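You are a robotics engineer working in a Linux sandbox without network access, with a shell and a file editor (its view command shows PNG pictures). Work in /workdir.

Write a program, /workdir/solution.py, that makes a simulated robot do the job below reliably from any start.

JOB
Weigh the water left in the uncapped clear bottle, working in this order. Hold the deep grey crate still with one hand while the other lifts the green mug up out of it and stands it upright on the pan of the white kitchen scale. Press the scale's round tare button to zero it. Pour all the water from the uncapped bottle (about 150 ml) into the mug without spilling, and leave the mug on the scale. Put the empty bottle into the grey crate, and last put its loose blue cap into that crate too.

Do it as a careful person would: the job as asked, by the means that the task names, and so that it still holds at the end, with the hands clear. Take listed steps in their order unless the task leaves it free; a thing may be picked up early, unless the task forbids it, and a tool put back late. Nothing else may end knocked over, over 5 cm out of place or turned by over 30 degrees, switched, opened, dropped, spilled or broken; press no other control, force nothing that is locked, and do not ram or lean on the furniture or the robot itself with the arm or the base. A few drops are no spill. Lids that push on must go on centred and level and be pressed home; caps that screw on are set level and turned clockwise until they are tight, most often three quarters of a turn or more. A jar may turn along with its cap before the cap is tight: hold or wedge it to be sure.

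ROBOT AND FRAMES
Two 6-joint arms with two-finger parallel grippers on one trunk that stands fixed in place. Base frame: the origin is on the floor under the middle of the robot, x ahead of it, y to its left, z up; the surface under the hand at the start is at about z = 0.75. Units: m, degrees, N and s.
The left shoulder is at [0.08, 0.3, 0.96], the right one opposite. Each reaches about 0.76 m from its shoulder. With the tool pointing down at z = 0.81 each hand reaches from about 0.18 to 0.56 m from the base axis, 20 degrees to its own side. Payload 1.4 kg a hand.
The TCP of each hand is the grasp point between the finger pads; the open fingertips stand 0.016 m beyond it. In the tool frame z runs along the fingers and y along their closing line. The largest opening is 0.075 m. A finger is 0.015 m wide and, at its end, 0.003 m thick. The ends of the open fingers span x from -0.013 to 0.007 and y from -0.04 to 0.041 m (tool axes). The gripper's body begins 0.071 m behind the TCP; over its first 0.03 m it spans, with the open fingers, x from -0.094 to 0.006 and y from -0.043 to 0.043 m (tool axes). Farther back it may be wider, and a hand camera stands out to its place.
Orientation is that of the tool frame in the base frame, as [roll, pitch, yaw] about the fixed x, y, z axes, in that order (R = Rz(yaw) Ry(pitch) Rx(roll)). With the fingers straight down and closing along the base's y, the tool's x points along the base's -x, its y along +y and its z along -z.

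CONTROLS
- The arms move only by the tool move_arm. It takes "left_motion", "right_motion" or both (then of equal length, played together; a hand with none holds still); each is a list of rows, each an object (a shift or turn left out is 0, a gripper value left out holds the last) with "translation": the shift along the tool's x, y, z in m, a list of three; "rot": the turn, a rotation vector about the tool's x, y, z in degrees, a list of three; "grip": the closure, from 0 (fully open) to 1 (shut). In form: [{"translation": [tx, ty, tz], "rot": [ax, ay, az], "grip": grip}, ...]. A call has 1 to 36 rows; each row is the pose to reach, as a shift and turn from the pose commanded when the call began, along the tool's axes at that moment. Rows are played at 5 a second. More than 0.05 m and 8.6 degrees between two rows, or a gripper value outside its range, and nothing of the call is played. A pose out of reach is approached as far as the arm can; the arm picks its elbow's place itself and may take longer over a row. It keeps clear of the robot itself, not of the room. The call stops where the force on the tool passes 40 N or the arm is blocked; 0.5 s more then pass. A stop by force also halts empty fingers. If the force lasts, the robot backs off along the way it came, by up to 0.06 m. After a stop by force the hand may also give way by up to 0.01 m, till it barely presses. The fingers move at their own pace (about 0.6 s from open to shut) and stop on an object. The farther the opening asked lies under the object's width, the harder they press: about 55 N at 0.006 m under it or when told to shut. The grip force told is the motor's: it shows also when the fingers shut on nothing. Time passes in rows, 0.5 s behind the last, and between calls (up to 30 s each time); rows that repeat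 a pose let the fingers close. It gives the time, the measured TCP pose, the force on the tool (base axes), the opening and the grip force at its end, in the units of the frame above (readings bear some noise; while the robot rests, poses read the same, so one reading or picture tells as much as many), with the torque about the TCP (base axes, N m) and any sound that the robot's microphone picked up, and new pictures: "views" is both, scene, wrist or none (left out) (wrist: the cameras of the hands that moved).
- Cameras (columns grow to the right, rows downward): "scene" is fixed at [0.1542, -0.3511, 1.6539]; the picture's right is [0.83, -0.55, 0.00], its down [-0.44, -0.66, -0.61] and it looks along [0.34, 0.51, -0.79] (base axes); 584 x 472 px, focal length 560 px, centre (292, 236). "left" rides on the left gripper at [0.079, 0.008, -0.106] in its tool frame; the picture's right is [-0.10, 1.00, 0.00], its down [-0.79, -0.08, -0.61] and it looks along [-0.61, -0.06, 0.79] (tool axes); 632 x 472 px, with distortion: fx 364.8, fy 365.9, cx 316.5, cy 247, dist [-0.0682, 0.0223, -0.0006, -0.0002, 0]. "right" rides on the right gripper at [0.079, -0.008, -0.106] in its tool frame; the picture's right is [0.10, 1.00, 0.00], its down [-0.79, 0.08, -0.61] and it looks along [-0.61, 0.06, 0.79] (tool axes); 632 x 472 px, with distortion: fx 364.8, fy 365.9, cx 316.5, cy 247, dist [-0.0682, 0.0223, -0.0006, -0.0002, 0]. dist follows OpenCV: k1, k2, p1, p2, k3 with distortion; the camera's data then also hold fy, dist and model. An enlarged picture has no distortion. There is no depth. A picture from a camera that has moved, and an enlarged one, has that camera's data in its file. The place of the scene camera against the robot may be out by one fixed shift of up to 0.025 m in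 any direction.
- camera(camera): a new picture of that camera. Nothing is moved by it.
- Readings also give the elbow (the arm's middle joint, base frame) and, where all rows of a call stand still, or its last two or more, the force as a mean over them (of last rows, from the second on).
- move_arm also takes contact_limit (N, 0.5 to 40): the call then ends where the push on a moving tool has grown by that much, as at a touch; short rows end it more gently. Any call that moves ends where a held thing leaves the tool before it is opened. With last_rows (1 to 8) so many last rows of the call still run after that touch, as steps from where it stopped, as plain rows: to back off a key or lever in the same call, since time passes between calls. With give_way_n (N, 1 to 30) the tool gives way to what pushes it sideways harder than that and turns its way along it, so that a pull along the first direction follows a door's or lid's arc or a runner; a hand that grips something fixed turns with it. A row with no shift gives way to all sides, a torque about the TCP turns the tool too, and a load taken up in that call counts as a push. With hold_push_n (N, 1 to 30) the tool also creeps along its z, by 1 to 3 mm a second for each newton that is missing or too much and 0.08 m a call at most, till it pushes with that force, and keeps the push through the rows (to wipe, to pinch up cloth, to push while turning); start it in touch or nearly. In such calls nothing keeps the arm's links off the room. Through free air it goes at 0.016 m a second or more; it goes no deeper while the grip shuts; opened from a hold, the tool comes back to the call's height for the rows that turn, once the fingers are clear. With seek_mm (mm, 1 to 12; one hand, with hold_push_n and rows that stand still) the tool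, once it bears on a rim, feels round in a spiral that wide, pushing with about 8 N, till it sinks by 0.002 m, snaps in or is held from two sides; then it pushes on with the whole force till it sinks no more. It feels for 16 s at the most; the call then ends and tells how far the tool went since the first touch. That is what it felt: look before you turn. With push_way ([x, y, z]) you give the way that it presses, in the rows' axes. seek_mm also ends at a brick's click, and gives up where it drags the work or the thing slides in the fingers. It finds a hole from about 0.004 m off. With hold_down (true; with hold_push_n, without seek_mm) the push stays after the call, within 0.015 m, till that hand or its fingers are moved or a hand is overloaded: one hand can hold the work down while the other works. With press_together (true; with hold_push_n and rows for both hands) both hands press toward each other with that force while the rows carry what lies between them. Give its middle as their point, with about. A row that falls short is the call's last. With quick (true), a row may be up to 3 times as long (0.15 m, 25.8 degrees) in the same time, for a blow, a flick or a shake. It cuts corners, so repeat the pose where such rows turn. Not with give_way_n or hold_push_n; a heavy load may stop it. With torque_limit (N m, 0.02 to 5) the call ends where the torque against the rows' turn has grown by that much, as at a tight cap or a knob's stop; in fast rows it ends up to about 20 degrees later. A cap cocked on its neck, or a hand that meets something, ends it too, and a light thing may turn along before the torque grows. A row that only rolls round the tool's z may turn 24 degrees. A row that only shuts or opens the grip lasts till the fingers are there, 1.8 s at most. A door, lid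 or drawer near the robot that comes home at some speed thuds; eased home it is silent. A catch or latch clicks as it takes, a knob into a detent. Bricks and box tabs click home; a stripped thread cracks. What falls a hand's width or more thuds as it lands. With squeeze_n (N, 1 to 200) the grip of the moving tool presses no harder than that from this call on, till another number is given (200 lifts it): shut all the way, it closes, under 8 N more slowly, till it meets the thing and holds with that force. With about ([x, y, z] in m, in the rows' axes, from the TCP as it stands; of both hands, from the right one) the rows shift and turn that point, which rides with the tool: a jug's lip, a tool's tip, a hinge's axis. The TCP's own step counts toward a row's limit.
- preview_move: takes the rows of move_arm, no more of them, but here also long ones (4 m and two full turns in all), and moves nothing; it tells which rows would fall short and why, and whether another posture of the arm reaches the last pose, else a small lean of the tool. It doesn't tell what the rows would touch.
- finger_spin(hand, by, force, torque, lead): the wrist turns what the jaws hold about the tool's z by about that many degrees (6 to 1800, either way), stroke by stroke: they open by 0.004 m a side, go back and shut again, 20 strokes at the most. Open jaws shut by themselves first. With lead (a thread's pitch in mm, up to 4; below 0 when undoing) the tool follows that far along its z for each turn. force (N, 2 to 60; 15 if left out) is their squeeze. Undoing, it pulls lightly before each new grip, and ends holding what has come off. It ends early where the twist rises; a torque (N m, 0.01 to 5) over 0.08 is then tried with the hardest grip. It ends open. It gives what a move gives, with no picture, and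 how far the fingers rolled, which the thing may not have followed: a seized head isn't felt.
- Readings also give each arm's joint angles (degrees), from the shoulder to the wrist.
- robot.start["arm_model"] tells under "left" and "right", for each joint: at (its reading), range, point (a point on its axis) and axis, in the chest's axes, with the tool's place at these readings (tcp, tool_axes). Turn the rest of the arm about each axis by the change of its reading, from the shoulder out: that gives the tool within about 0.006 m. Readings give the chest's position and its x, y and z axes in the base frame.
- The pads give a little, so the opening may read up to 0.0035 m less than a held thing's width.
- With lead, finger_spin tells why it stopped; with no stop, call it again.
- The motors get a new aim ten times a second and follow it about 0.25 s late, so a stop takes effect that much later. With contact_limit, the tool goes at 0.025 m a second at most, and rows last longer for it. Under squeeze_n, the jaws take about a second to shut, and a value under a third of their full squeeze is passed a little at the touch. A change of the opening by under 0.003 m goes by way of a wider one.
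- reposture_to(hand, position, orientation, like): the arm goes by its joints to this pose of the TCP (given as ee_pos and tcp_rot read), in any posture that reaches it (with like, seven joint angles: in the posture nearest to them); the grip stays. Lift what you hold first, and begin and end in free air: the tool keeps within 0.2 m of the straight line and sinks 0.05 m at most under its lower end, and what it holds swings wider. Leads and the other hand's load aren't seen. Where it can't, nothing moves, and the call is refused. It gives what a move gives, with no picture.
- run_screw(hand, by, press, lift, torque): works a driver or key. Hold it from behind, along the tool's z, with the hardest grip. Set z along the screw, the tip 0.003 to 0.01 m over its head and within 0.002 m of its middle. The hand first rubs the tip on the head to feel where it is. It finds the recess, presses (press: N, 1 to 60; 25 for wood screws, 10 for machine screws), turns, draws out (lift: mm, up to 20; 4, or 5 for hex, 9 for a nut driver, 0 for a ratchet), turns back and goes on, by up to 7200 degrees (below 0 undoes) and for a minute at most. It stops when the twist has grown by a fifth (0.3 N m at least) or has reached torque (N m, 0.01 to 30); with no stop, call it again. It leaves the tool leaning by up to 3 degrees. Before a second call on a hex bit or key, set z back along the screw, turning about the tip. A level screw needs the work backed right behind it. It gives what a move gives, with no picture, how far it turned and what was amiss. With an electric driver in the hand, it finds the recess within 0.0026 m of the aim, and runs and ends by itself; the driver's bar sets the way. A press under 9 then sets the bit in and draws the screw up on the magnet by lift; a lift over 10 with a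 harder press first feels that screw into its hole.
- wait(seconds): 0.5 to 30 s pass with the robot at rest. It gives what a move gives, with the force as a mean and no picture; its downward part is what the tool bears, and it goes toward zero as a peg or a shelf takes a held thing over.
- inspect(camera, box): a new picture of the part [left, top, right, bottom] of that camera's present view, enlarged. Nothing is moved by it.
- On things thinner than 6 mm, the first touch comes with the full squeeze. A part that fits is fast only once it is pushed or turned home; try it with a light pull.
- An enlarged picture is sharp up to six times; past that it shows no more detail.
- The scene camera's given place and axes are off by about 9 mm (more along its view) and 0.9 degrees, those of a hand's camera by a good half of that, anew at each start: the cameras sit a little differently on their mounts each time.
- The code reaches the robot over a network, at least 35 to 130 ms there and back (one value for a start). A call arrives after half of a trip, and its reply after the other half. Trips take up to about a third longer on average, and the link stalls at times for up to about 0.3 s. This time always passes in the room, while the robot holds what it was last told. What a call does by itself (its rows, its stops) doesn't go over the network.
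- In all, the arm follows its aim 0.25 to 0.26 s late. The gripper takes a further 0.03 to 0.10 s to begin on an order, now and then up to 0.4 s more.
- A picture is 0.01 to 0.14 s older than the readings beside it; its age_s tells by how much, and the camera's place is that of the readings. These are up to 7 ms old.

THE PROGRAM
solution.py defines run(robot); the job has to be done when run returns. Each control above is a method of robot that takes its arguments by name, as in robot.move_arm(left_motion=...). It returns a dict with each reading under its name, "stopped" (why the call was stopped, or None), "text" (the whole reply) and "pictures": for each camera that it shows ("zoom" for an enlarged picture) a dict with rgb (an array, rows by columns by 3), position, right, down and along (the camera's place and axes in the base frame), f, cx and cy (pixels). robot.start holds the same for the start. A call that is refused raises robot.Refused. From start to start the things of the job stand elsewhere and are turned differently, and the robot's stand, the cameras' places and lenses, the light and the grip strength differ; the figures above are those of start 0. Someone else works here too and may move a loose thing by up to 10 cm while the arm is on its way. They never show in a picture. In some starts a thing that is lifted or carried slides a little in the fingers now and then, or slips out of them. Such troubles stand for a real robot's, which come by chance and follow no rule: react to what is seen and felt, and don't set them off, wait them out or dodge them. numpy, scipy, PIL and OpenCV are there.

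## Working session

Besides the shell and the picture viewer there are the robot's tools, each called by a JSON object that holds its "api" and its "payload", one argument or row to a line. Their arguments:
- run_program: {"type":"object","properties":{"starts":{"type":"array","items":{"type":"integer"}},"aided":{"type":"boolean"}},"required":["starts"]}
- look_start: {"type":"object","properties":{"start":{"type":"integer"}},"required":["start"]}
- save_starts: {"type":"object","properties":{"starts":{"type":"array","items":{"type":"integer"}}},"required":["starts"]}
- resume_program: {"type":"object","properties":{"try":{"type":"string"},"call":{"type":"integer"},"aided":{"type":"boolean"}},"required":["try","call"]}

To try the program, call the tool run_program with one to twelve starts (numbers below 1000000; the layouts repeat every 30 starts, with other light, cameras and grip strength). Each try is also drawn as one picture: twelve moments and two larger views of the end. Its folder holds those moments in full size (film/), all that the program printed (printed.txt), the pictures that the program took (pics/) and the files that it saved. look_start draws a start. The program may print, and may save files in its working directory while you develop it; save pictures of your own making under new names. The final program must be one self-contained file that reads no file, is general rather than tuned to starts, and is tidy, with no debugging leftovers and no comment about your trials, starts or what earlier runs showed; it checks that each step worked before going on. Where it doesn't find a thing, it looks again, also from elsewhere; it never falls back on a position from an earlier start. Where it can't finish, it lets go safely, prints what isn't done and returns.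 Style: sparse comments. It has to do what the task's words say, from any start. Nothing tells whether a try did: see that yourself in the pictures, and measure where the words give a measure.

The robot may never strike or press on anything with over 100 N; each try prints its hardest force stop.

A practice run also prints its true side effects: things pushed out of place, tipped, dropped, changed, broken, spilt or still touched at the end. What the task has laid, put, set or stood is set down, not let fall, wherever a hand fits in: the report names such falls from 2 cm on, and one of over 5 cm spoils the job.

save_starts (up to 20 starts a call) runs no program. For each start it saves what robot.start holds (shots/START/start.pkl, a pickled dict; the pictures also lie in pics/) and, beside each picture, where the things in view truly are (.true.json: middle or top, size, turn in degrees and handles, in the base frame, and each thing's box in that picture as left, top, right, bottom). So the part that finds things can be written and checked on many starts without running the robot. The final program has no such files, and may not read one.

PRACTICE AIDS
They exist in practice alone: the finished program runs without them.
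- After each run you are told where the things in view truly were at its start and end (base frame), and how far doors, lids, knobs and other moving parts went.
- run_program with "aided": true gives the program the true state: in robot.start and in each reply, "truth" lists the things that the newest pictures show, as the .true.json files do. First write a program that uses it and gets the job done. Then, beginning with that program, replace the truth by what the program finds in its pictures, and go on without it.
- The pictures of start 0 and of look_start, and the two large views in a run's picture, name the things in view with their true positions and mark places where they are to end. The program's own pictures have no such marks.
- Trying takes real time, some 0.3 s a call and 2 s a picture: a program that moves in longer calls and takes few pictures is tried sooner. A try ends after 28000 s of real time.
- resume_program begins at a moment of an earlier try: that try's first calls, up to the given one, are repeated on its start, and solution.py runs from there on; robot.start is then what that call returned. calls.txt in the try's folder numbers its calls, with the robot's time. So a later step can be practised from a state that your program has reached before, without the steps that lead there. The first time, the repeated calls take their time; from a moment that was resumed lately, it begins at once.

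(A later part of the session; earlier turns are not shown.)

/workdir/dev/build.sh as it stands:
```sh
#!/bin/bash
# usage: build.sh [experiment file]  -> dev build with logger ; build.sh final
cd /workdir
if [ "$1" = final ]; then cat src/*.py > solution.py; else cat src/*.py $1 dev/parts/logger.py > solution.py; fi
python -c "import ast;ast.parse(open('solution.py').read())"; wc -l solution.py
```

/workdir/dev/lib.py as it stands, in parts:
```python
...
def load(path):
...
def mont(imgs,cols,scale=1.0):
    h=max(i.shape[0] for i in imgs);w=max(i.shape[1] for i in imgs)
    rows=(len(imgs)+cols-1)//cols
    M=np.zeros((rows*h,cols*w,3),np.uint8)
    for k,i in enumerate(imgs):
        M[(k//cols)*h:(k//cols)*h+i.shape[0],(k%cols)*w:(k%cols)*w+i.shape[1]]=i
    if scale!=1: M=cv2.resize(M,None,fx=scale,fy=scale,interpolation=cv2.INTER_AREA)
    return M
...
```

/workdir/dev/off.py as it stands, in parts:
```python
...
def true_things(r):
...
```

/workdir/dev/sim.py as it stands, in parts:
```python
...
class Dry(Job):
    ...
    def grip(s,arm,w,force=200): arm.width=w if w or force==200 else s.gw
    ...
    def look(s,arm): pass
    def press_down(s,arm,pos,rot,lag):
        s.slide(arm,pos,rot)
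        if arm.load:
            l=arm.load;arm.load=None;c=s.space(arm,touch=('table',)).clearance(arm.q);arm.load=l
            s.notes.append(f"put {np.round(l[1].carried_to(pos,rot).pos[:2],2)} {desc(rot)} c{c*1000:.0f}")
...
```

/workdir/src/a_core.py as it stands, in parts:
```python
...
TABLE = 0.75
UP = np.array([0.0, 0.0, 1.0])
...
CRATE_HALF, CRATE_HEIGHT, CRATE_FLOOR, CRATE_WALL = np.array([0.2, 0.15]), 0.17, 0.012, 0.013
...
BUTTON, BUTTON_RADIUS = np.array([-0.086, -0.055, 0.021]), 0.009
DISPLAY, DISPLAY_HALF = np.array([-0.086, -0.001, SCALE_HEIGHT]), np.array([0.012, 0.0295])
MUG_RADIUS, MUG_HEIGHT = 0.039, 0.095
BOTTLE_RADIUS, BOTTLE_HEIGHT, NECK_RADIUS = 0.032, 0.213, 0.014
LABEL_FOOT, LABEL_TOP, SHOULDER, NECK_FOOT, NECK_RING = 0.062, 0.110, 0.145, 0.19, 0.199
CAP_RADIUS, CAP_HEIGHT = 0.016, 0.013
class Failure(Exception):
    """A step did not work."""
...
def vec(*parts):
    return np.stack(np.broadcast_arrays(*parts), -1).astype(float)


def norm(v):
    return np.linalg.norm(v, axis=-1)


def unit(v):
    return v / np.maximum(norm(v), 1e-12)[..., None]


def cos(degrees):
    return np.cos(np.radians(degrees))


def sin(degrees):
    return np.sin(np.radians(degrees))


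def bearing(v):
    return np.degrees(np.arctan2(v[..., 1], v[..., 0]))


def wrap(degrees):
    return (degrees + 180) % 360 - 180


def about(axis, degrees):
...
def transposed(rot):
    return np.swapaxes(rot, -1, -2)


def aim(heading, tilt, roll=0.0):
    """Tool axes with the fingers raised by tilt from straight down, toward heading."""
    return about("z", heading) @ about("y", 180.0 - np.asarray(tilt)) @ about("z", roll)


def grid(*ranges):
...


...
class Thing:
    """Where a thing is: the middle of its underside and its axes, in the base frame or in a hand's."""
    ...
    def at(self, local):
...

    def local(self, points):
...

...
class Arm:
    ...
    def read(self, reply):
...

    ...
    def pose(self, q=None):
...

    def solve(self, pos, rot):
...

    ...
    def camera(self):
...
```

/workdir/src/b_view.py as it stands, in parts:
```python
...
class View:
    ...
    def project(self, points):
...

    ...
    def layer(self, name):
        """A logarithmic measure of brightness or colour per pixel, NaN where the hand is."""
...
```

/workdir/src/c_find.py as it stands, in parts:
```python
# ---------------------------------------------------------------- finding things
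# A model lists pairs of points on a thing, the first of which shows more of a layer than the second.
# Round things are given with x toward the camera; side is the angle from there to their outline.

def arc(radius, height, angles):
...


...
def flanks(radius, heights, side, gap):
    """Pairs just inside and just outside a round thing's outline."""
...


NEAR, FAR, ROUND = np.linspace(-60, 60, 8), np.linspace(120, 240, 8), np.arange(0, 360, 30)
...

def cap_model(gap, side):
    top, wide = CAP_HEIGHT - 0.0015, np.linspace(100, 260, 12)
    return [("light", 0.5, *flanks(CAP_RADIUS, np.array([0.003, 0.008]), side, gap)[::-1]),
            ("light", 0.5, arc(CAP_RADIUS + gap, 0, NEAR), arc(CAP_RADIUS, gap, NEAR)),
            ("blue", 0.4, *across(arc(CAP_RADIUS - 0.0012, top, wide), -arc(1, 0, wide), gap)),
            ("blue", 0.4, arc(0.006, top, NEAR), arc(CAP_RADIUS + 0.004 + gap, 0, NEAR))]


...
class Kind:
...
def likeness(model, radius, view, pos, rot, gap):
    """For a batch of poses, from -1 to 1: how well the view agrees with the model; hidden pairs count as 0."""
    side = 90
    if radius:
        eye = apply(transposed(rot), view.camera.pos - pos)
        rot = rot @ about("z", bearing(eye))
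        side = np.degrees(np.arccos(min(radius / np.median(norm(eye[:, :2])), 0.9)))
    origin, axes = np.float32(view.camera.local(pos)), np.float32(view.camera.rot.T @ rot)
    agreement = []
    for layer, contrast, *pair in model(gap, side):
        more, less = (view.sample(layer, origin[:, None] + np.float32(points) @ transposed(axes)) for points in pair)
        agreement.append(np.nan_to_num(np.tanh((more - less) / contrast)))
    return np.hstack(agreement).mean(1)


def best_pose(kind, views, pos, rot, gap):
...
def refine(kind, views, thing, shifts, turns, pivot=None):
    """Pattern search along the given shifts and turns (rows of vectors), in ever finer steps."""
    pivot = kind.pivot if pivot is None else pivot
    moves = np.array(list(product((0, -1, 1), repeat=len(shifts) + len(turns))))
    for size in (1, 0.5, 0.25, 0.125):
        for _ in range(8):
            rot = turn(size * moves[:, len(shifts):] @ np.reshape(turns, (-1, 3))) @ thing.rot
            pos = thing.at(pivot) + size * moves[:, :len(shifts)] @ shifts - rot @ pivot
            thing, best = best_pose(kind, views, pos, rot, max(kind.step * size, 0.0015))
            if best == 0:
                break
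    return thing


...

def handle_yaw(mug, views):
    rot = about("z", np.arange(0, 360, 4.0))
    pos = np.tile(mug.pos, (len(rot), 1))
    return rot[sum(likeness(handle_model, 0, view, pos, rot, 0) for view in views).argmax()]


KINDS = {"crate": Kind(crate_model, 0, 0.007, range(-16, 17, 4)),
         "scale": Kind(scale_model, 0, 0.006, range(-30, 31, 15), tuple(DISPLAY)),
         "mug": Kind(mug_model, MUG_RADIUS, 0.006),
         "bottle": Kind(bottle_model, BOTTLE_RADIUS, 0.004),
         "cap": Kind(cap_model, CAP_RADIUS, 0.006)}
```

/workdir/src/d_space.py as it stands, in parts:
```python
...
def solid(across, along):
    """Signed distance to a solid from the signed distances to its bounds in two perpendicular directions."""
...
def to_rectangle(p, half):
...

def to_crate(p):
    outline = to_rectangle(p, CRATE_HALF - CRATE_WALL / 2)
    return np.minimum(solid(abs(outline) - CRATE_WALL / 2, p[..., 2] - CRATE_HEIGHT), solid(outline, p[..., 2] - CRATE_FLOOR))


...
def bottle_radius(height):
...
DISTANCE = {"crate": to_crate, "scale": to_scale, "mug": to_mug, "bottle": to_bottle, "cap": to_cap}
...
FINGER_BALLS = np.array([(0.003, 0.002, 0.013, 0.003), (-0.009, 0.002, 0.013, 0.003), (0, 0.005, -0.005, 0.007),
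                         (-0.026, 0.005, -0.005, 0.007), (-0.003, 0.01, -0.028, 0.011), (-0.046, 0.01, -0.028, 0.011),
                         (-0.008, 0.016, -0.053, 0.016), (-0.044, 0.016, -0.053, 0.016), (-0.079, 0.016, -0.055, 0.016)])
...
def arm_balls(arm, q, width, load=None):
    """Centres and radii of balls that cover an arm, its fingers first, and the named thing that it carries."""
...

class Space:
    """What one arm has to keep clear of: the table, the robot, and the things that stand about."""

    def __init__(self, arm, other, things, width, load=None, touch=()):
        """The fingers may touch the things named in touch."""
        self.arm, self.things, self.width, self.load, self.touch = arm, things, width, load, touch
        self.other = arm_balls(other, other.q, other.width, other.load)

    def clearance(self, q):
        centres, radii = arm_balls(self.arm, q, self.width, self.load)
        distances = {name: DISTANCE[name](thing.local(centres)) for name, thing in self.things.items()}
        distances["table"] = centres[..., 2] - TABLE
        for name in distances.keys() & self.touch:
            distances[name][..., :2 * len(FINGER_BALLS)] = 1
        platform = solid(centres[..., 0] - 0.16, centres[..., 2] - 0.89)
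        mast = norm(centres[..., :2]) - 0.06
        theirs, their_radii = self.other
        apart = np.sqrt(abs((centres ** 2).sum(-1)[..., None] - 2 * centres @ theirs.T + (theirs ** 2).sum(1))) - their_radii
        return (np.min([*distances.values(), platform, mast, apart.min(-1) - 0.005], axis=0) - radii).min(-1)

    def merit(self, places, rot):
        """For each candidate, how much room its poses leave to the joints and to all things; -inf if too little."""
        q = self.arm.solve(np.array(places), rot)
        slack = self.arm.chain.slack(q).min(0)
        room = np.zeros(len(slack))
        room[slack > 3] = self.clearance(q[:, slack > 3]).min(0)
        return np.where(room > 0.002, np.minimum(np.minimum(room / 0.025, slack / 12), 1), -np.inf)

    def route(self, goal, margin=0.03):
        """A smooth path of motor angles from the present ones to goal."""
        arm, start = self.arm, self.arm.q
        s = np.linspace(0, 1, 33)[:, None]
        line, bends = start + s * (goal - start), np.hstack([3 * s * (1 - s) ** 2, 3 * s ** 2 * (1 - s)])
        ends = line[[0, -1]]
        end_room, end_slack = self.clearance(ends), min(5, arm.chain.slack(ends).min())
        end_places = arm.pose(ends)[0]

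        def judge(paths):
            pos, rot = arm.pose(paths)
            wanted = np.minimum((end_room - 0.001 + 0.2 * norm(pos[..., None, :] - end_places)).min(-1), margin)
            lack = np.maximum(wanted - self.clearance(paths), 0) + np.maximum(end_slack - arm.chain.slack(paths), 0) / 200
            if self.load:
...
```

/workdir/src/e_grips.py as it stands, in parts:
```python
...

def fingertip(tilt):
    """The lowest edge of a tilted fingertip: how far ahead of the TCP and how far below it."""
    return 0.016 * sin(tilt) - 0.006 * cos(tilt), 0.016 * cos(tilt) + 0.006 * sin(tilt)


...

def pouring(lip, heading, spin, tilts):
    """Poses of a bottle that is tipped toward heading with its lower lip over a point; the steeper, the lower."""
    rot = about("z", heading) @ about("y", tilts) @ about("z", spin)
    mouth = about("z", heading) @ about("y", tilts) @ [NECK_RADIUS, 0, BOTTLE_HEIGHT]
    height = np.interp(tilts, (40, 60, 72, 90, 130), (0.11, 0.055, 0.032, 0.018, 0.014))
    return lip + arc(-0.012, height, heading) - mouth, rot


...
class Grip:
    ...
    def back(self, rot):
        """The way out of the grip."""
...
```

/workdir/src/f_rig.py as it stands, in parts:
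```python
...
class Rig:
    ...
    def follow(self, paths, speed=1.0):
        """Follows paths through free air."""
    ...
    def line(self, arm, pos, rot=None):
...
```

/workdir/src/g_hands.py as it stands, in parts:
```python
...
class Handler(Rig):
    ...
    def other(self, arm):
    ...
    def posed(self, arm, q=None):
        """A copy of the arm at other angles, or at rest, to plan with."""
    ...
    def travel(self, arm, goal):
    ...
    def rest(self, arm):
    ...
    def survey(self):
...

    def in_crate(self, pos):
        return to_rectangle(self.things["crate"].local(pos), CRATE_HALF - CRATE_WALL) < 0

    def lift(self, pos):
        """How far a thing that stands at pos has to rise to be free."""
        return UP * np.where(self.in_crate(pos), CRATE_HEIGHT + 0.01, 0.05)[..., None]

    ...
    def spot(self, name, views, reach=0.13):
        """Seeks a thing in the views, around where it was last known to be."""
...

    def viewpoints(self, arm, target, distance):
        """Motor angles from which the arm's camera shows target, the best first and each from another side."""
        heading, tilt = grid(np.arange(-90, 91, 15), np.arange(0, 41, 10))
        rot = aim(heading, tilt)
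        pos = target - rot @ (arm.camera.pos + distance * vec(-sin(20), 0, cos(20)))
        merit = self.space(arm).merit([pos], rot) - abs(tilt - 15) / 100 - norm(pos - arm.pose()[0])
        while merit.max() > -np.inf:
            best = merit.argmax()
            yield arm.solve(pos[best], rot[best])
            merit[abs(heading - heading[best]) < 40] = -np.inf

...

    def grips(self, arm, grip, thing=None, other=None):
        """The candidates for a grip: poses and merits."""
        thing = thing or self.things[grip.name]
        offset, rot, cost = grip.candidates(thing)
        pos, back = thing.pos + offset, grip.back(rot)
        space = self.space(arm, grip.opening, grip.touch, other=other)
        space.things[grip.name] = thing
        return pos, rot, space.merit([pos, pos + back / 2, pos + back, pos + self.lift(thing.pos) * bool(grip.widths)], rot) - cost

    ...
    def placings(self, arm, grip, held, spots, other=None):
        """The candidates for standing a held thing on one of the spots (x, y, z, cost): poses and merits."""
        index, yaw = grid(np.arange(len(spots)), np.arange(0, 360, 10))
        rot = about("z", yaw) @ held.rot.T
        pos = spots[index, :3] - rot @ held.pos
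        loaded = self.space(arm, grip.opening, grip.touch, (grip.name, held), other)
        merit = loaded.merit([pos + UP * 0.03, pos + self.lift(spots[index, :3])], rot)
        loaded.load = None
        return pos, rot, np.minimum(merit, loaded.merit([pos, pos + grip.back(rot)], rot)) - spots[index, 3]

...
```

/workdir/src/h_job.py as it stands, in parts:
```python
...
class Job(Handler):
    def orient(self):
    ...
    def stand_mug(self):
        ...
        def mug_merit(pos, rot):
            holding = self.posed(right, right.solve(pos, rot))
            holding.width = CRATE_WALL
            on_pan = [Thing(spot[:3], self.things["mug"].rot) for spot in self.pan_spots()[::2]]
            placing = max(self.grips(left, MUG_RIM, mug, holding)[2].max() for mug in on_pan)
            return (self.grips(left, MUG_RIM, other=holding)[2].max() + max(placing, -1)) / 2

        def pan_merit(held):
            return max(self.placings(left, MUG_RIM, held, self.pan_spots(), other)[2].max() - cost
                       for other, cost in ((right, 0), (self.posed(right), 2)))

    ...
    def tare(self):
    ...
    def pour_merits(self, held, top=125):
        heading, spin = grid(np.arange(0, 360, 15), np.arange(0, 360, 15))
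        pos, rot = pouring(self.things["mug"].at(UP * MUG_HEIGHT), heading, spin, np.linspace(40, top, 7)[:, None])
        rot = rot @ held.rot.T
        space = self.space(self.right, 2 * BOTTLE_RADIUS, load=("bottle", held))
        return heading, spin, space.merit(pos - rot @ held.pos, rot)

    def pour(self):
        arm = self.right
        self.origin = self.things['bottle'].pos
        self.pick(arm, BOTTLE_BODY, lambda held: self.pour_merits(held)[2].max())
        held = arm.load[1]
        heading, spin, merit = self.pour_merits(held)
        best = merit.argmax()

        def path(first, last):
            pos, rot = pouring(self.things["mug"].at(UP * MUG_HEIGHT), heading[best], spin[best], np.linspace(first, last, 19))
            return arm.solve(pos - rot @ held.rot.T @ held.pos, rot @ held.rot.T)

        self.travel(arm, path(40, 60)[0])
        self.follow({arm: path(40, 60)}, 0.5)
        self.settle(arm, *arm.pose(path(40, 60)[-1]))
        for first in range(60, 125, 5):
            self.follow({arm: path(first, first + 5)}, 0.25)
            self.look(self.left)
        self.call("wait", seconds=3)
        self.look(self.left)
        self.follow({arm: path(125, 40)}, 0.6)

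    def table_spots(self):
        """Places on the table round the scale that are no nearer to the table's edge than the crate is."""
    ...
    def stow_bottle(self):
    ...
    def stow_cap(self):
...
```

```bash
cd /workdir && python - <<'EOF'
p='/workdir/src/d_space.py'; s=open(p).read()
a=s.index("    def clearance(self, q):"); b=s.index("    def route(")
s=s[:a]+'''    def gaps(self, q):
        """The arm's least distance from each obstacle."""
        centres, radii = arm_balls(self.arm, q, self.width, self.load)
        distances = {name: DISTANCE[name](thing.local(centres)) for name, thing in self.things.items()}
        distances["floor"] = centres[..., 2] - TABLE
        if "crate" in self.things:
            distances["floor"] -= CRATE_FLOOR * inside(self.things["crate"], centres)
        for name in distances.keys() & self.touch:
            distances[name][..., :2 * len(FINGER_BALLS)] = 1
        platform = solid(centres[..., 0] - 0.16, centres[..., 2] - 0.89)
        mast = norm(centres[..., :2]) - 0.06
        theirs, their_radii = self.other
        apart = np.sqrt(abs((centres ** 2).sum(-1)[..., None] - 2 * centres @ theirs.T + (theirs ** 2).sum(1))) - their_radii
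        return (np.array([*distances.values(), np.minimum(platform, mast), apart.min(-1) - 0.005]) - radii).min(-1)

    def clearance(self, q):
        return self.gaps(q).min(0)

    def merit(self, places, rot):
        """For each candidate: 1 if its poses leave ample room to joints and things, down to -inf if too little."""
        q = self.arm.solve(np.array(places), rot)
        slack = self.arm.chain.slack(q).min(0)
        merit, able = np.full(len(slack), -np.inf), slack > 3
        gaps = self.gaps(q[:, able]).min(1)
        lack = np.maximum(1 - np.r_[gaps / 0.028, [slack[able] / 13]], 0)
        merit[able] = np.where(gaps.min(0) > 0.002, 1 - 2 * (lack ** 2).sum(0), -np.inf)
        return merit

'''+s[b:]
s=s.replace('''def to_crate(p):
    outline = to_rectangle(p, CRATE_HALF - CRATE_WALL / 2)
    return np.minimum(solid(abs(outline) - CRATE_WALL / 2, p[..., 2] - CRATE_HEIGHT), solid(outline, p[..., 2] - CRATE_FLOOR))
''','''def inside(crate, points):
    return to_rectangle(crate.local(points), CRATE_HALF - CRATE_WALL) < 0


def to_crate(p):
    return solid(abs(to_rectangle(p, CRATE_HALF - CRATE_WALL / 2)) - CRATE_WALL / 2, p[..., 2] - CRATE_HEIGHT)
''')
open(p,'w').write(s)
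p='/workdir/src/g_hands.py'; s=open(p).read()
s=s.replace('''    def in_crate(self, pos):
        return to_rectangle(self.things["crate"].local(pos), CRATE_HALF - CRATE_WALL) < 0

''','').replace("self.in_crate(pos)",'inside(self.things["crate"], pos)')
s=s.replace("np.minimum(merit, loaded.merit([pos, pos + grip.back(rot)], rot))","merit + loaded.merit([pos, pos + grip.back(rot)], rot) - 1")
open(p,'w').write(s)
p='/workdir/src/e_grips.py'; s=open(p).read()
s=s.replace('"table"','"floor"')
a=s.index("def fingertip("); b=s.index("def pouring(")
s=s[:a]+'''def fingertip(rot):
    """From the TCP to the lowest part of the shut fingers' end."""
    corners = vec(*grid((-0.009, 0.006), (-0.002, 0.002)), 0.016) @ transposed(rot)
    weights = np.exp(-corners[..., 2:] / 0.001)
    middle = (corners * weights).sum(-2) / weights.sum(-2)
    return vec(middle[..., 0], middle[..., 1], corners[..., 2].min(-1))


def cap_sides(cap):
    heading, tilt = grid(np.arange(-110, 111, 10), np.arange(0, 46, 5))
    rot = aim(heading, tilt)
    return arc(-0.005, 0.002, heading) - fingertip(rot), rot, tilt / 100


def tare_button(scale):
    heading, tilt, roll = grid(np.arange(-110, 111, 10), np.arange(10, 61, 10), np.arange(-90, 91, 30))
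    rot = aim(heading, tilt, roll)
    return scale.rot @ BUTTON - fingertip(rot), rot, tilt / 200 + abs(roll) / 600


'''+s[b:]
open(p,'w').write(s)
p='/workdir/src/h_job.py'; s=open(p).read()
s=s.replace("max(placing, -1)) / 2","max(placing, -3)) / 2").replace("(self.posed(right), 2)","(self.posed(right), 4)")
s=s.replace('pouring(self.things["mug"].at(UP * MUG_HEIGHT), heading, spin,','pouring(self.things["mug"].at(UP * (MUG_HEIGHT + 0.004)), heading, spin,')
open(p,'w').write(s)
p='/workdir/dev/sim.py'; s=open(p).read()
s=s.replace("touch=('table',)","touch=('floor',)")
open(p,'w').write(s)
EOF
(python -m dev.sim stand_mug,tare,pour,stow_bottle,stow_cap 0 6 8 > /tmp/a.txt 2>&1 & python -m dev.sim stand_mug,tare,pour,stow_bottle,stow_cap 10 17 5 > /tmp/b.txt 2>&1; wait; cat /tmp/a.txt /tmp/b.txt)
```

```text
0 [0.51 0.28] 15s rows942 r:crate_rim h0 t65 [-0.11 -0.14  0.16] m0.7 1s | l:mug_rim h-30 t30 [0.02 0.03 0.08] m1.0 0s | put [0.48 0.01] h10 t30 c20 | l:tare_button h-103 t30 [-0.09 -0.05  0.04] m1.0 0s | r:bottle_body h60 t75 [0.  0.  0.1] m1.0 0s | pour h120 spin75 m0.68 | put [ 0.4  -0.15] h60 t75 c27 | r:bottle_neck h20 t65 [-0.   -0.    0.21] m1.0 1s | put [0.38 0.2 ] h70 t65 c51 | r:cap_sides h70 t40 [-0.   -0.01  0.02] m0.7 0s | put [ 0.4  -0.16] h30 t40 c28 | l:cap_sides h-60 t25 [-0.    0.01  0.02] m1.0 0s | put [0.55 0.26] h-30 t25 c58
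6 [0.51 0.18] 19s rows969 r:crate_rim h0 t65 [-0.11 -0.14  0.16] m0.7 2s | l:mug_rim h-40 t35 [0.02 0.03 0.08] m1.0 0s | put [ 0.48 -0.09] h0 t35 c5 | l:tare_button h-41 t40 [-0.09 -0.05  0.04] m1.0 0s | r:bottle_body h50 t75 [0.  0.  0.1] m1.0 0s | pour h105 spin60 m0.68 | put [ 0.47 -0.26] h37 t75 c27 | r:bottle_neck h-10 t60 [-0.    0.    0.21] m1.0 0s | put [0.42 0.13] h70 t60 c27 | r:cap_sides h-20 t20 [-0.    0.    0.02] m0.8 1s | put [ 0.4  -0.26] h70 t20 c42 | l:cap_sides h-60 t40 [-0.01  0.01  0.02] m1.0 0s | put [0.59 0.13] h-40 t40 c28
8 [0.466 0.229] 13s rows941 r:crate_rim h89 t65 [-0.19 -0.06  0.16] m0.7 1s | l:mug_rim h-40 t25 [0.02 0.03 0.08] m1.0 0s | put [ 0.47 -0.04] h10 t25 c18 | r:tare_button h33 t30 [-0.09 -0.05  0.04] m1.0 0s | r:bottle_body h60 t70 [0.   0.   0.12] m0.8 0s | pour h105 spin225 m0.68 | put [ 0.32 -0.2 ] h61 t70 c55 | r:bottle_neck h60 t60 [-0.   -0.    0.21] m1.0 0s | put [0.38 0.18] h70 t60 c28 | r:cap_sides h-90 t0 [0.   0.01 0.02] m0.9 0s | put [ 0.35 -0.18] h-90 t0 c27 | l:cap_sides h-90 t25 [0.   0.01 0.02] m1.0 0s | put [0.51 0.24] h-20 t25 c53
10 [0.56 0.28] 17s rows934 r:crate_rim h0 t70 [-0.11 -0.14  0.16] m0.2 1s | l:mug_rim h-30 t30 [0.02 0.03 0.08] m1.0 0s | put [0.53 0.01] h0 t30 c15 | l:tare_button h-41 t40 [-0.09 -0.05  0.04] m1.0 0s | r:bottle_body h10 t75 [0.  0.  0.1] m1.0 0s | pour h90 spin105 m0.68 | put [ 0.49 -0.17] h24 t75 c27 | r:bottle_neck h-20 t70 [-0.    0.    0.21] m1.0 1s | put [0.43 0.2 ] h70 t70 c46 | r:cap_sides h50 t40 [-0.01 -0.01  0.02] m0.1 0s | put [ 0.45 -0.16] h-0 t40 c28 | l:cap_sides h-60 t30 [-0.    0.01  0.02] m1.0 0s | put [0.6  0.26] h-30 t30 c53
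17 [0.56 0.18] 19s rows982 r:crate_rim h90 t55 [-0.19 -0.05  0.16] m0.7 2s | l:mug_rim h-40 t35 [0.02 0.03 0.08] m1.0 0s | EARLY | put [ 0.53 -0.09] h-10 t35 c33 | r:tare_button h59 t50 [-0.1  -0.05  0.03] m0.9 0s | r:bottle_body h-30 t75 [ 0.  -0.   0.1] m1.0 0s | pour h105 spin285 m0.68 | put [ 0.43 -0.25] h47 t75 c27 | r:bottle_neck h20 t55 [-0.   -0.    0.21] m1.0 1s | put [0.43 0.1 ] h50 t55 c51 | r:cap_sides h-10 t30 [-0.01  0.    0.02] m0.1 1s | put [ 0.45 -0.24] h90 t30 c26 | l:cap_sides h-60 t45 [-0.01  0.01  0.02] m-1.2 0s | put [0.64 0.23] h-0 t45 c15
5 [0.467 0.279] 16s rows977 r:crate_rim h0 t65 [-0.11 -0.14  0.16] m0.6 1s | l:mug_rim h-40 t25 [0.02 0.03 0.08] m1.0 0s | put [ 0.43 -0.01] h0 t25 c22 | r:tare_button h123 t30 [-0.09 -0.06  0.04] m0.8 0s | r:bottle_body h-10 t75 [ 0.  -0.   0.1] m1.0 0s | pour h120 spin30 m0.68 | put [ 0.49 -0.17] h8 t75 c27 | r:bottle_neck h-20 t60 [-0.    0.    0.21] m1.0 1s | put [0.33 0.19] h70 t60 c51 | r:cap_sides h90 t35 [ 0.   -0.01  0.02] m1.0 0s | put [ 0.35 -0.16] h50 t35 c41 | l:cap_sides h-60 t20 [-0.    0.    0.02] m1.0 0s | put [0.47 0.26] h-40 t20 c46
```

```bash
cd /workdir && python - <<'EOF'
p='/workdir/src/d_space.py'; s=open(p).read()
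a=s.index("class Space:"); b=s.index("    def merit(")
s=s[:a]+'''class Space:
    """What one arm has to keep clear of: the table, the robot, and the things that stand about."""

    def __init__(self, arm, other, things, width, load=None, touch=()):
        """The fingers may touch what touch names. The other arm's angles may be a whole path."""
        self.arm, self.things, self.width, self.load, self.touch = arm, things, width, load, touch
        centres, radii = arm_balls(other, np.atleast_2d(other.q), other.width, other.load)
        self.other = centres.reshape(-1, 3), np.tile(radii, len(centres)) + 0.005

    def distances(self, points):
        distances = {name: DISTANCE[name](thing.local(points)) for name, thing in self.things.items()}
        distances["floor"] = points[..., 2] - TABLE - CRATE_FLOOR * inside(self.things["crate"], points)
        distances["trunk"] = np.minimum(solid(points[..., 0] - 0.16, points[..., 2] - 0.89), norm(points[..., :2]) - 0.06)
        centres, radii = self.other
        apart = np.sqrt(abs((points ** 2).sum(-1)[..., None] - 2 * points @ centres.T + (centres ** 2).sum(1)))
        return {**distances, "arm": (apart - radii).min(-1)}

    def gaps(self, q):
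        """The arm's least distance from each obstacle."""
        centres, radii = arm_balls(self.arm, q, self.width, self.load)
        distances = self.distances(centres)
        for name in distances.keys() & self.touch:
            distances[name][..., :2 * len(FINGER_BALLS)] = 1
        return (np.array(list(distances.values())) - radii).min(-1)

    def clearance(self, q):
        return self.gaps(q).min(0)

    def in_sight(self, eyes, target, name):
        """For each eye, whether nothing but the named thing comes near its line to target."""
        distances = self.distances(np.linspace(eyes, target, 40))
        return np.min([d for key, d in distances.items() if key not in (name, "floor")], axis=(0, 1)) > 0.018

'''+s[b:]
open(p,'w').write(s)
p='/workdir/src/g_hands.py'; s=open(p).read()
a=s.index("    def viewpoints("); b=s.index("    def grips(")
s=s[:a]+'''    def viewpoints(self, arm, name, local, distances, other=None):
        """Motor angles from which the arm's camera shows a point of a thing, the best first, each from another side."""
        heading, tilt, roll, distance = grid(np.arange(-90, 91, 15), np.arange(0, 41, 10), (-60, 0, 60), distances)
        rot, target, space = aim(heading, tilt, roll), self.things[name].at(local), self.space(arm, other=other)
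        eye = target - distance[:, None] * (rot @ vec(-sin(19), 0, cos(19)))
        pos, side = eye - rot @ arm.camera.pos, bearing(eye - target)
        steepness = unit(eye - target)[:, 2]
        merit = space.merit([pos], rot) + steepness - norm(pos - arm.pose()[0]) - 2 * ~space.in_sight(eye, target, name)
        for _ in range(3):
            best = merit.argmax()
            if merit[best] > -np.inf:
                yield arm.solve(pos[best], rot[best])
            merit[abs(wrap(side - side[best])) < 40] = -np.inf

    def find(self, arm, name, reach=0.13):
        """Looks at a thing from where the hand is and, if it does not show, from elsewhere."""
        views = [self.look(arm)]
        if self.spot(name, views, reach):
            return
        for q in self.viewpoints(arm, name, UP * 0.04, (0.36, 0.42)):
            self.travel(arm, q)
            views.append(self.look(arm))
            if self.spot(name, views, reach):
                return
        raise Failure(f"the {name} is not to be seen")

'''+s[b:]
open(p,'w').write(s)
p='/workdir/src/h_job.py'; s=open(p).read()
s=s.replace('''        self.travel(arm, path(40, 60)[0])
''','''        self.travel(self.left, next(self.viewpoints(self.left, "scale", DISPLAY, (0.3, 0.36), self.posed(arm, path(40, 125)[::3]))))
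        self.travel(arm, path(40, 60)[0])
''')
s=s.replace('''        self.follow({arm: path(125, 40)}, 0.6)
''','''        self.follow({arm: path(125, 40)}, 0.6)
        self.rest(self.left)
''')
open(p,'w').write(s)
EOF
cat > dev/parts/exp5.py <<'EOF'

def run(robot):
    j = Job(robot)
    try:
        j.orient()
        j.stand_mug()
        j.tare()
        j.pour()
        j.stow_bottle()
        j.stow_cap()
    except Failure as e:
        print(e)
EOF
python -m dev.sim stand_mug,tare,pour 0 6 | cut -c 200-; dev/build.sh dev/parts/exp5.py
```

```text
0s | r:bottle_body h60 t75 [0.  0.  0.1] m1.0 0s | pour h120 spin75 m0.68
s | r:bottle_body h50 t75 [0.  0.  0.1] m1.0 0s | pour h105 spin60 m0.68
1223 solution.py
```

{"api": "run_program", "payload": {
  "starts": [0,6],
  "aided": true
}}

```text
start 0: the program ran to its end; ended at 203 s after 94 calls; force stops 0; side effects: none; picture: runs/009_start0/film.png
truly, at the start (base frame, m): spare crate middle [0.51, 0.28, 0.835], turned 0.0 degrees; mug middle [0.462, 0.25, 0.809], turned 180.0 degrees; kitchen scale pan top [0.498, -0.01, 0.768], turned -90.0 degrees; kitchen scale tare button middle [0.394, -0.065, 0.769], slid to -0.0 (shut 0.0, open 0.002); water bottle middle [0.4, -0.154, 0.856], turned 150.0 degrees; lid middle [0.61, -0.13, 0.756], turned -90.0 degrees; kitchen scale middle [0.48, -0.01, 0.759], turned -90.0 degrees
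truly, at the end (base frame, m): spare crate middle [0.51, 0.28, 0.835], turned 0.0 degrees; mug middle [0.474, -0.011, 0.815], turned -127.0 degrees; kitchen scale pan top [0.498, -0.01, 0.768], turned -90.0 degrees; water bottle middle [0.4, -0.154, 0.856], turned 150.0 degrees; spare crate top [0.51, 0.28, 0.762], turned 0.0 degrees; lid middle [0.61, -0.13, 0.756], turned -90.0 degrees; kitchen scale middle [0.48, -0.01, 0.759], turned -90.0 degrees
truly, parts that move: kitchen scale tare button slides from 0 (shut) to 2 (open) mm: -0 at the start, -0 to 2 on the way, -0 at the end
the bottle does not stay in one place

start 6: the program ran to its end; ended at 219 s after 104 calls; force stops 0; side effects: spilled 15 ml or g; something was spilt; picture: runs/009_start6/film.png
truly, at the start (base frame, m): spare crate middle [0.51, 0.18, 0.835], turned 0.0 degrees; mug middle [0.462, 0.15, 0.809], turned 180.0 degrees; kitchen scale pan top [0.498, -0.11, 0.768], turned -90.0 degrees; kitchen scale tare button middle [0.394, -0.165, 0.769], slid to -0.0 (shut 0.0, open 0.002); water bottle middle [0.472, -0.259, 0.856], turned 123.0 degrees; spare crate top [0.51, 0.18, 0.762], turned 0.0 degrees; lid middle [0.61, -0.23, 0.756], turned -90.0 degrees; kitchen scale middle [0.48, -0.11, 0.759], turned -90.0 degrees
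truly, at the end (base frame, m): spare crate middle [0.51, 0.181, 0.835], turned 0.0 degrees; mug middle [0.485, -0.111, 0.815], turned -125.0 degrees; kitchen scale pan top [0.498, -0.11, 0.768], turned -90.0 degrees; kitchen scale tare button middle [0.394, -0.165, 0.769], slid to -0.0 (shut 0.0, open 0.002); water bottle middle [0.316, -0.233, 0.781], turned 50.0 degrees; spare crate top [0.51, 0.181, 0.762], turned 0.0 degrees; lid middle [0.61, -0.23, 0.756], turned -90.0 degrees; kitchen scale middle [0.48, -0.11, 0.759], turned -90.0 degrees
truly, parts that move: kitchen scale tare button slides from 0 (shut) to 2 (open) mm: -0 at the start, -0 to 2 on the way, -0 at the end
the bottle does not stay in one place
```

```bash
cd /workdir; tail -n +6 runs/009_start0/trace.txt; tail -n +6 runs/009_start6/trace.txt
```

```text
32 choose right crate_rim h0 t65 [-113, -144, 161]
34 spot crate True [509, 277, 750] s0.32 n1
37 take w9.9 f24.9
38 choose left mug_rim h-40 t25 [22, 27, 83]
40 spot mug True [480, 249, 762] s0.56 n1 err[-1, -1, 0]
42 take w6.0 f45.6
54 press_down h10 t25 off[0, -2, 6] cmd[0, 0, 0] F[1.7, -0.1, -1.6]
57 spot mug True [487, 2, 768] s0.34 n1 err[2, -2, 0]
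62 choose right tare_button h53 t30 [-91, -52, 37]
64 spot scale True [478, -9, 750] s0.54 n1 err[-2, 1, 0]
72 press_down h53 t30 off[2, 1, -2] cmd[0, 0, -9] F[-2.0, -2.0, 5.5]
74 spot scale True [479, -7, 750] s0.51 n1 err[-1, 3, 0]
76 choose right bottle_body h60 t75 [1, 2, 105]
78 spot bottle False [403, -153, 750] s0.67 n1 err[3, 1, 0]
80 spot bottle True [402, -154, 750] s0.43 n2 err[2, 0, 0]
80 choose right bottle_body h60 t75 [1, 2, 105]
82 spot bottle False [402, -154, 750] s0.43 n1 err[2, 0, 0]
84 spot bottle True [401, -154, 750] s0.46 n2 err[1, 0, 0]
84 choose right bottle_body h60 t75 [1, 2, 105]
86 spot bottle False [401, -154, 750] s0.46 n1 err[1, 0, 0]
88 spot bottle False [401, -154, 750] s0.46 n2 err[1, 0, 0]
90 spot bottle True [401, -153, 750] s0.45 n3 err[1, 1, 0]
90 choose right bottle_body h60 t75 [1, 2, 105]
92 spot bottle False [401, -153, 750] s0.45 n1 err[1, 1, 0]
94 spot bottle True [402, -153, 750] s0.43 n2 err[2, 1, 0]
94 FAILURE in take the bottle does not stay in one place
32 choose right crate_rim h-0 t70 [-114, -143, 161]
34 spot crate True [513, 176, 750] s0.36 n1
42 take w10.6 f27.1
43 choose left mug_rim h-40 t35 [22, 27, 83]
45 spot mug True [481, 149, 762] s0.56 n1 err[0, -1, 0]
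53 take w6.5 f41.2
63 press_down h0 t35 off[1, -2, 8] cmd[0, 0, 3] F[2.4, -2.7, 0.9]
66 spot mug True [499, -99, 768] s0.43 n1 err[3, -4, 0]
71 choose left tare_button h-52 t30 [-90, -55, 38]
73 spot scale True [480, -113, 750] s0.49 n1 err[0, -3, 0]
73 choose left tare_button h-52 t30 [-91, -54, 38]
75 spot scale True [480, -111, 750] s0.54 n1 err[0, -1, 0]
85 press_down h-52 t30 off[0, 1, -2] cmd[0, 0, -9] F[-2.0, 2.3, 5.5]
87 spot scale True [480, -112, 750] s0.58 n1 err[0, -2, 0]
89 choose right bottle_body h30 t75 [2, 1, 105]
91 spot bottle True [454, -166, 750] s0.40 n1 err[-18, 93, 0]
91 choose right bottle_body h80 t75 [0, 2, 120]
93 spot bottle True [402, -87, 750] s0.30 n1 err[-68, 124, 8]
93 choose right bottle_body h-10 t80 [2, 0, 120]
96 spot bottle False [402, -87, 750] s0.30 n1 err[86, 146, 9]
98 spot bottle False [402, -87, 750] s0.30 n2 err[86, 146, 9]
100 spot bottle False [402, -87, 750] s0.30 n3 err[86, 146, 9]
102 spot bottle True [502, -94, 750] s0.30 n4 err[186, 139, 9]
102 choose right bottle_body h60 t75 [1, 2, 120]
104 spot bottle True [518, -99, 750] s0.33 n1 err[202, 134, 9]
104 FAILURE in take the bottle does not stay in one place
```

```bash
cd /workdir && python - <<'EOF'
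from dev.lib import *
I=[]
for run,ids in(('runs/009_start0',(78,80,88)),('runs/009_start6',(91,93,96))):
    L=load(run)
    for i in ids:
        I+=[lab(p['rgb'],f"{run[-6:]} {i}") for p in L[i][2]['pictures'].values()]
cv2.imwrite('pics/m.png',mont(I,3,.75))
EOF
```

```text
(no output)
```

View /workdir/pics/m.png

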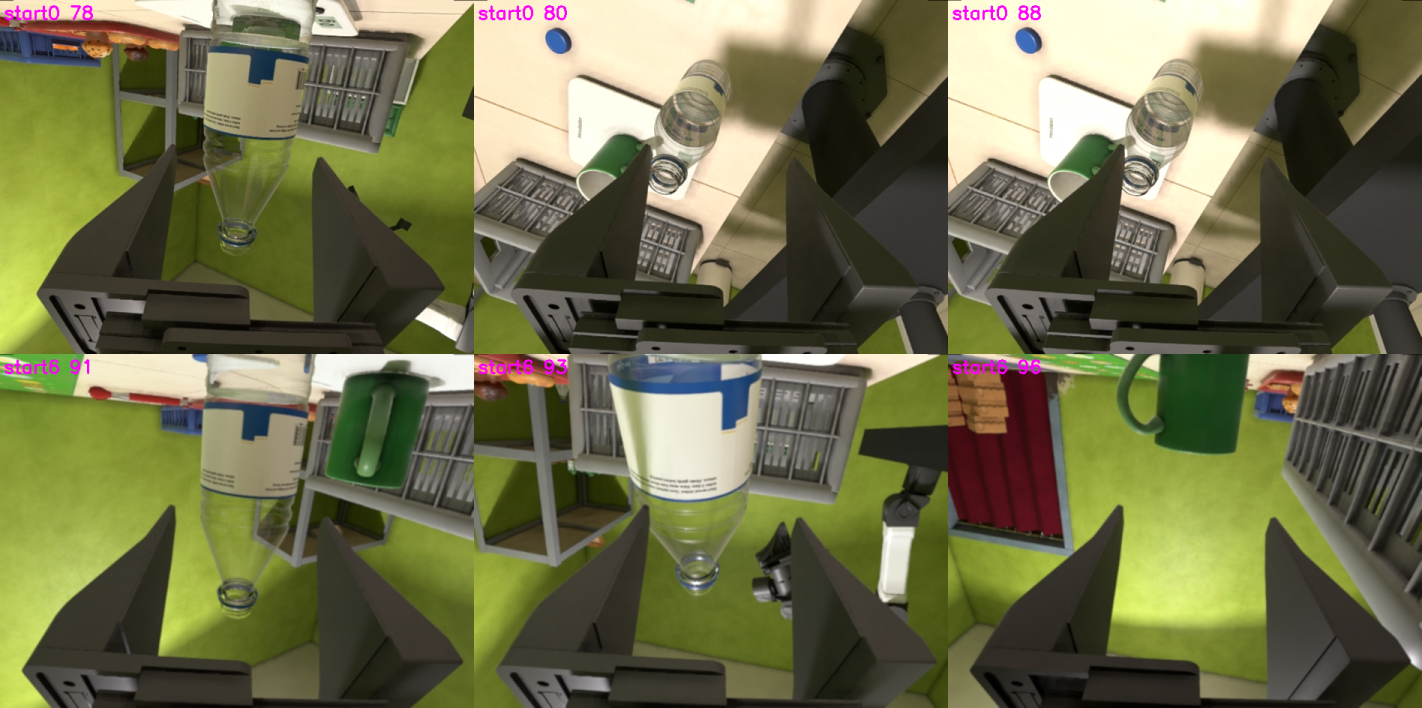

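```bash
cd /workdir && python - <<'EOF'
from dev.off import *
I=[]
for run,ids in(('runs/009_start0',(78,)),('runs/009_start6',(91,93))):
    L,arms,V=survey(run)
    for v in V:
        if v.i in ids:
            T=true_things(L[0][2])['bottle']
            if v.i==93: T=true_things(v.reply)['bottle']
            b=bearing(v.camera.pos-T.pos)
            A,H=np.meshgrid(np.linspace(-110,110,220),np.linspace(.22,0.02,800))
            px=np.float32(v.project(T.pos+arc(bottle_radius(H),H,A+b)))
            im=cv2.remap(v.rgb,px,None,cv2.INTER_CUBIC)[:,:,::-1].copy()
            bl=cv2.remap(np.nan_to_num(v.layer('blue')),px,None,cv2.INTER_LINEAR)
            for h in range(20,220,10): cv2.putText(im,str(h),(0,int((220-h)*4)+4),0,.35,(255,0,255),1);cv2.line(im,(22,(220-h)*4),(30,(220-h)*4),(255,0,255))
            I+=[im,cv2.cvtColor(np.uint8(np.clip(bl*128+128,0,255)),cv2.COLOR_GRAY2BGR)]
cv2.imwrite('pics/m.png',mont(I,6,1))
EOF
```

```text
(no output)
```

View /workdir/pics/m.png

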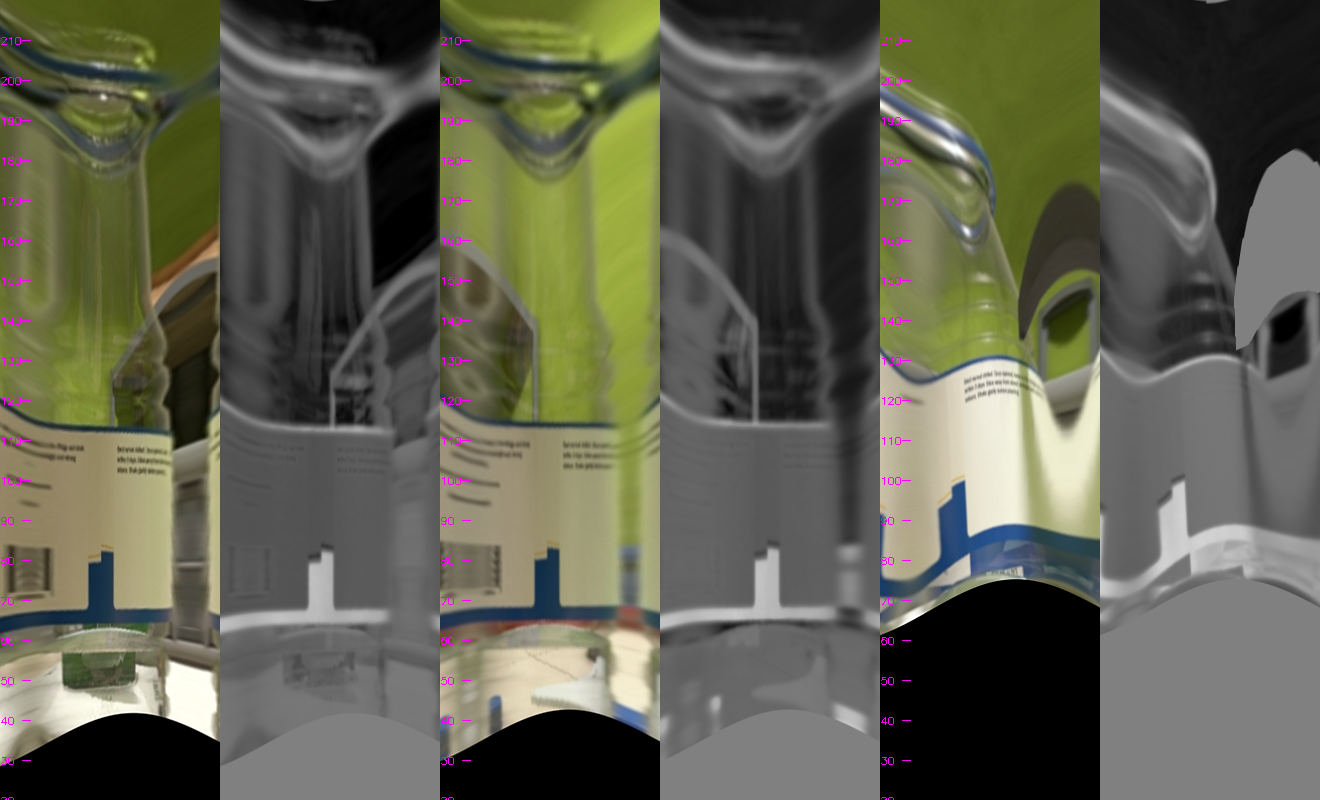

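```bash
cd /workdir && python - <<'EOF'
p='/workdir/src/a_core.py'; s=open(p).read()
s=s.replace("LABEL_FOOT, LABEL_TOP, SHOULDER, NECK_FOOT, NECK_RING = 0.062, 0.110, 0.145, 0.19, 0.199","LABEL_FOOT, LABEL_TOP, SHOULDER, NECK_FOOT, NECK_RING = 0.063, 0.112, 0.145, 0.19, 0.2")
open(p,'w').write(s)
p='/workdir/src/c_find.py'; s=open(p).read()
s=s.replace("# A model lists pairs of points on a thing, the first of which shows more of a layer than the second.\n","# A model lists pairs of points on a thing, the first of which shows more of a layer than the second by about\n# the given contrast; under a negative contrast they differ either way.\n")
s=s.replace('''def cap_model(''','''def neck_model(gap, side):
    radius, heights = NECK_RADIUS + 0.001, NECK_RING + np.array([-0.001, 0.0, 0.001])
    blue = arc(radius, NECK_RING, NEAR)
    return [("blue", 0.2, blue, blue + UP * (0.003 + gap)), ("blue", 0.2, blue, blue - UP * (0.002 + gap)),
            ("blue", 0.2, flanks(radius, heights, side, 0.001)[0], flanks(radius + 0.001, heights, side, gap)[1])]


def label_model(gap, side):
    band, line = arc(BOTTLE_RADIUS, LABEL_FOOT + 0.002, NEAR), arc(BOTTLE_RADIUS, LABEL_TOP, NEAR)
    outline = flanks(BOTTLE_RADIUS, np.linspace(LABEL_FOOT + 0.008, LABEL_TOP - 0.004, 6), side, gap)
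    return [("blue", 0.3, band, band + UP * (0.002 + gap)), ("blue", 0.3, band, band - UP * (0.002 + gap)),
            ("warm", 0.3, line - UP * (0.001 + gap), line), ("light", 0.3, line - UP * (0.001 + gap), line),
            ("light", -0.2, *outline), ("lime", -0.2, *outline), *neck_model(gap, side)]


def cap_model(''')
s=s.replace("        agreement.append(np.nan_to_num(np.tanh((more - less) / contrast)))","        step = np.tanh((more - less) / contrast)\n        agreement.append(np.nan_to_num(step if contrast > 0 else 1.5 * abs(step) - 0.5))")
s=s.replace('''         "cap": Kind(cap_model, CAP_RADIUS, 0.006)}
''','''         "cap": Kind(cap_model, CAP_RADIUS, 0.006)}
LABEL, NECK = Kind(label_model, BOTTLE_RADIUS, 0.004), Kind(neck_model, NECK_RADIUS, 0.004)
''')
s=s.replace('''def handle_yaw(''','''def nearby(kind, view, thing):
    """The best match close to where a thing should show."""
    shifts = vec(*grid(*[np.arange(-3, 4) * 0.002] * 2, np.arange(-2, 3) * 0.0015))
    found = best_pose(kind, [view], thing.pos + shifts, thing.rot, 0.002)[0]
    return refine(kind, [view], found, np.eye(3) * 0.001, [])


def handle_yaw(''')
s=s.replace('''    for size in (1, 0.5, 0.25, 0.125):''','''    scale = norm(np.asarray(shifts)).max()
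    for size in (1, 0.5, 0.25, 0.125):''').replace("max(kind.step * size, 0.0015)","max(scale * size, 0.0015)")
open(p,'w').write(s)
EOF
cat > dev/t12.py <<'EOF'
from dev.off import *
rng=np.random.default_rng(0)
for run,ids in(('runs/009_start0',((78,'bottle'),(82,'bottle'),(86,'bottle'),(92,'bottle'),(40,'mug'),(57,'mug'),(64,'scale'),(34,'crate'))),('runs/009_start6',((91,'bottle'),(45,'mug'),(66,'mug'),(73,'scale'),(75,'scale'),(34,'crate')))):
    L,arms,V=survey(run);V={v.i:v for v in V}
    for i,name in ids:
        v=V[i];T={**true_things(L[0][2]),**true_things(v.reply)}[name]
        for kind in ([LABEL,NECK] if name=='bottle' else [KINDS[name]]):
            t=time.time();f=nearby(kind,v,T);t=time.time()-t
            off=[nearby(kind,v,Thing(T.pos+arc(rng.uniform(.02,.1),0,rng.uniform(0,360)),T.rot)).score for _ in range(30)]
            print(run[-6:],i,kind.model.__name__,np.round((f.pos-T.pos)*1000,1),'cam',np.round((f.pos-T.pos)@v.hand[1]*1000,1),f'{f.score:.2f} false',np.round(np.sort(off)[-3:],2),f'{t:.2f}s')
EOF
python -m dev.t12
```

```text
start0 78 label_model [-1.7  0.6  1. ] cam [-0.9  1.8 -0.6] 0.81 false [0.29 0.3  0.31] 0.02s
start0 78 neck_model [1.  7.7 6.4] cam [-8.   3.   5.3] 0.99 false [0.27 0.28 0.31] 0.01s
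start0 82 label_model [-2.9 -0.3  0.5] cam [-0.1  2.4 -1.7] 0.81 false [0.28 0.3  0.31] 0.02s
start0 82 neck_model [-0.5  5.   4.6] cam [-5.6  2.9  2.7] 0.99 false [0.31 0.32 0.39] 0.01s
start0 86 label_model [-2.4 -0.2  0.9] cam [-0.5  1.9 -1.6] 0.81 false [0.26 0.26 0.28] 0.02s
start0 86 neck_model [-0.6  3.7  3.5] cam [-4.1  2.4  1.9] 0.98 false [0.31 0.31 0.34] 0.01s
start0 92 label_model [-1.3  1.8  1.5] cam [-1.7  2.   0.5] 0.79 false [0.29 0.3  0.31] 0.02s
start0 92 neck_model [0.6 6.7 5.9] cam [-7.3  2.8  4.4] 0.98 false [0.31 0.33 0.38] 0.01s
start0 40 mug_model [-0.6 -2.3 -2. ] cam [-0.  -2.1  2.2] 0.59 false [0.22 0.24 0.26] 0.02s
start0 57 mug_model [ 3.7 -3.1 -3.3] cam [-1.2 -3.6  4.5] 0.41 false [0.14 0.14 0.16] 0.01s
start0 64 scale_model [-0.6  1.2 -1.1] cam [-0.7  1.5  0.8] 0.55 false [0.26 0.28 0.28] 0.01s
start0 34 crate_model [-2.5 -0.9  1.9] cam [-0.4 -2.5 -2. ] 0.34 false [0.24 0.24 0.26] 0.01s
start6 91 label_model [-1.8  0.5  1.5] cam [-1.1  1.3 -1.6] 0.89 false [0.36 0.37 0.38] 0.01s
start6 91 neck_model [0.6 2.6 4.1] cam [-4.5  2.   0.7] 0.96 false [0.3  0.32 0.57] 0.00s
start6 45 mug_model [-0.6 -0.1  1.2] cam [-0.4 -0.5 -1.3] 0.58 false [0.24 0.25 0.26] 0.01s
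start6 66 mug_model [ 2.9 -3.5 -0.1] cam [-2.1 -3.5  2. ] 0.43 false [0.12 0.13 0.13] 0.01s
start6 73 scale_model [-1.6 -0.4  1.4] cam [-0.3 -1.2 -1.8] 0.47 false [0.18 0.19 0.2 ] 0.01s
start6 75 scale_model [-1.7  1.3  2.3] cam [ 0.7 -0.2 -3. ] 0.50 false [0.19 0.2  0.22] 0.01s
start6 34 crate_model [ 0.9 -2.6  2.6] cam [-3.7 -0.5 -0.9] 0.36 false [0.24 0.24 0.27] 0.01s
```

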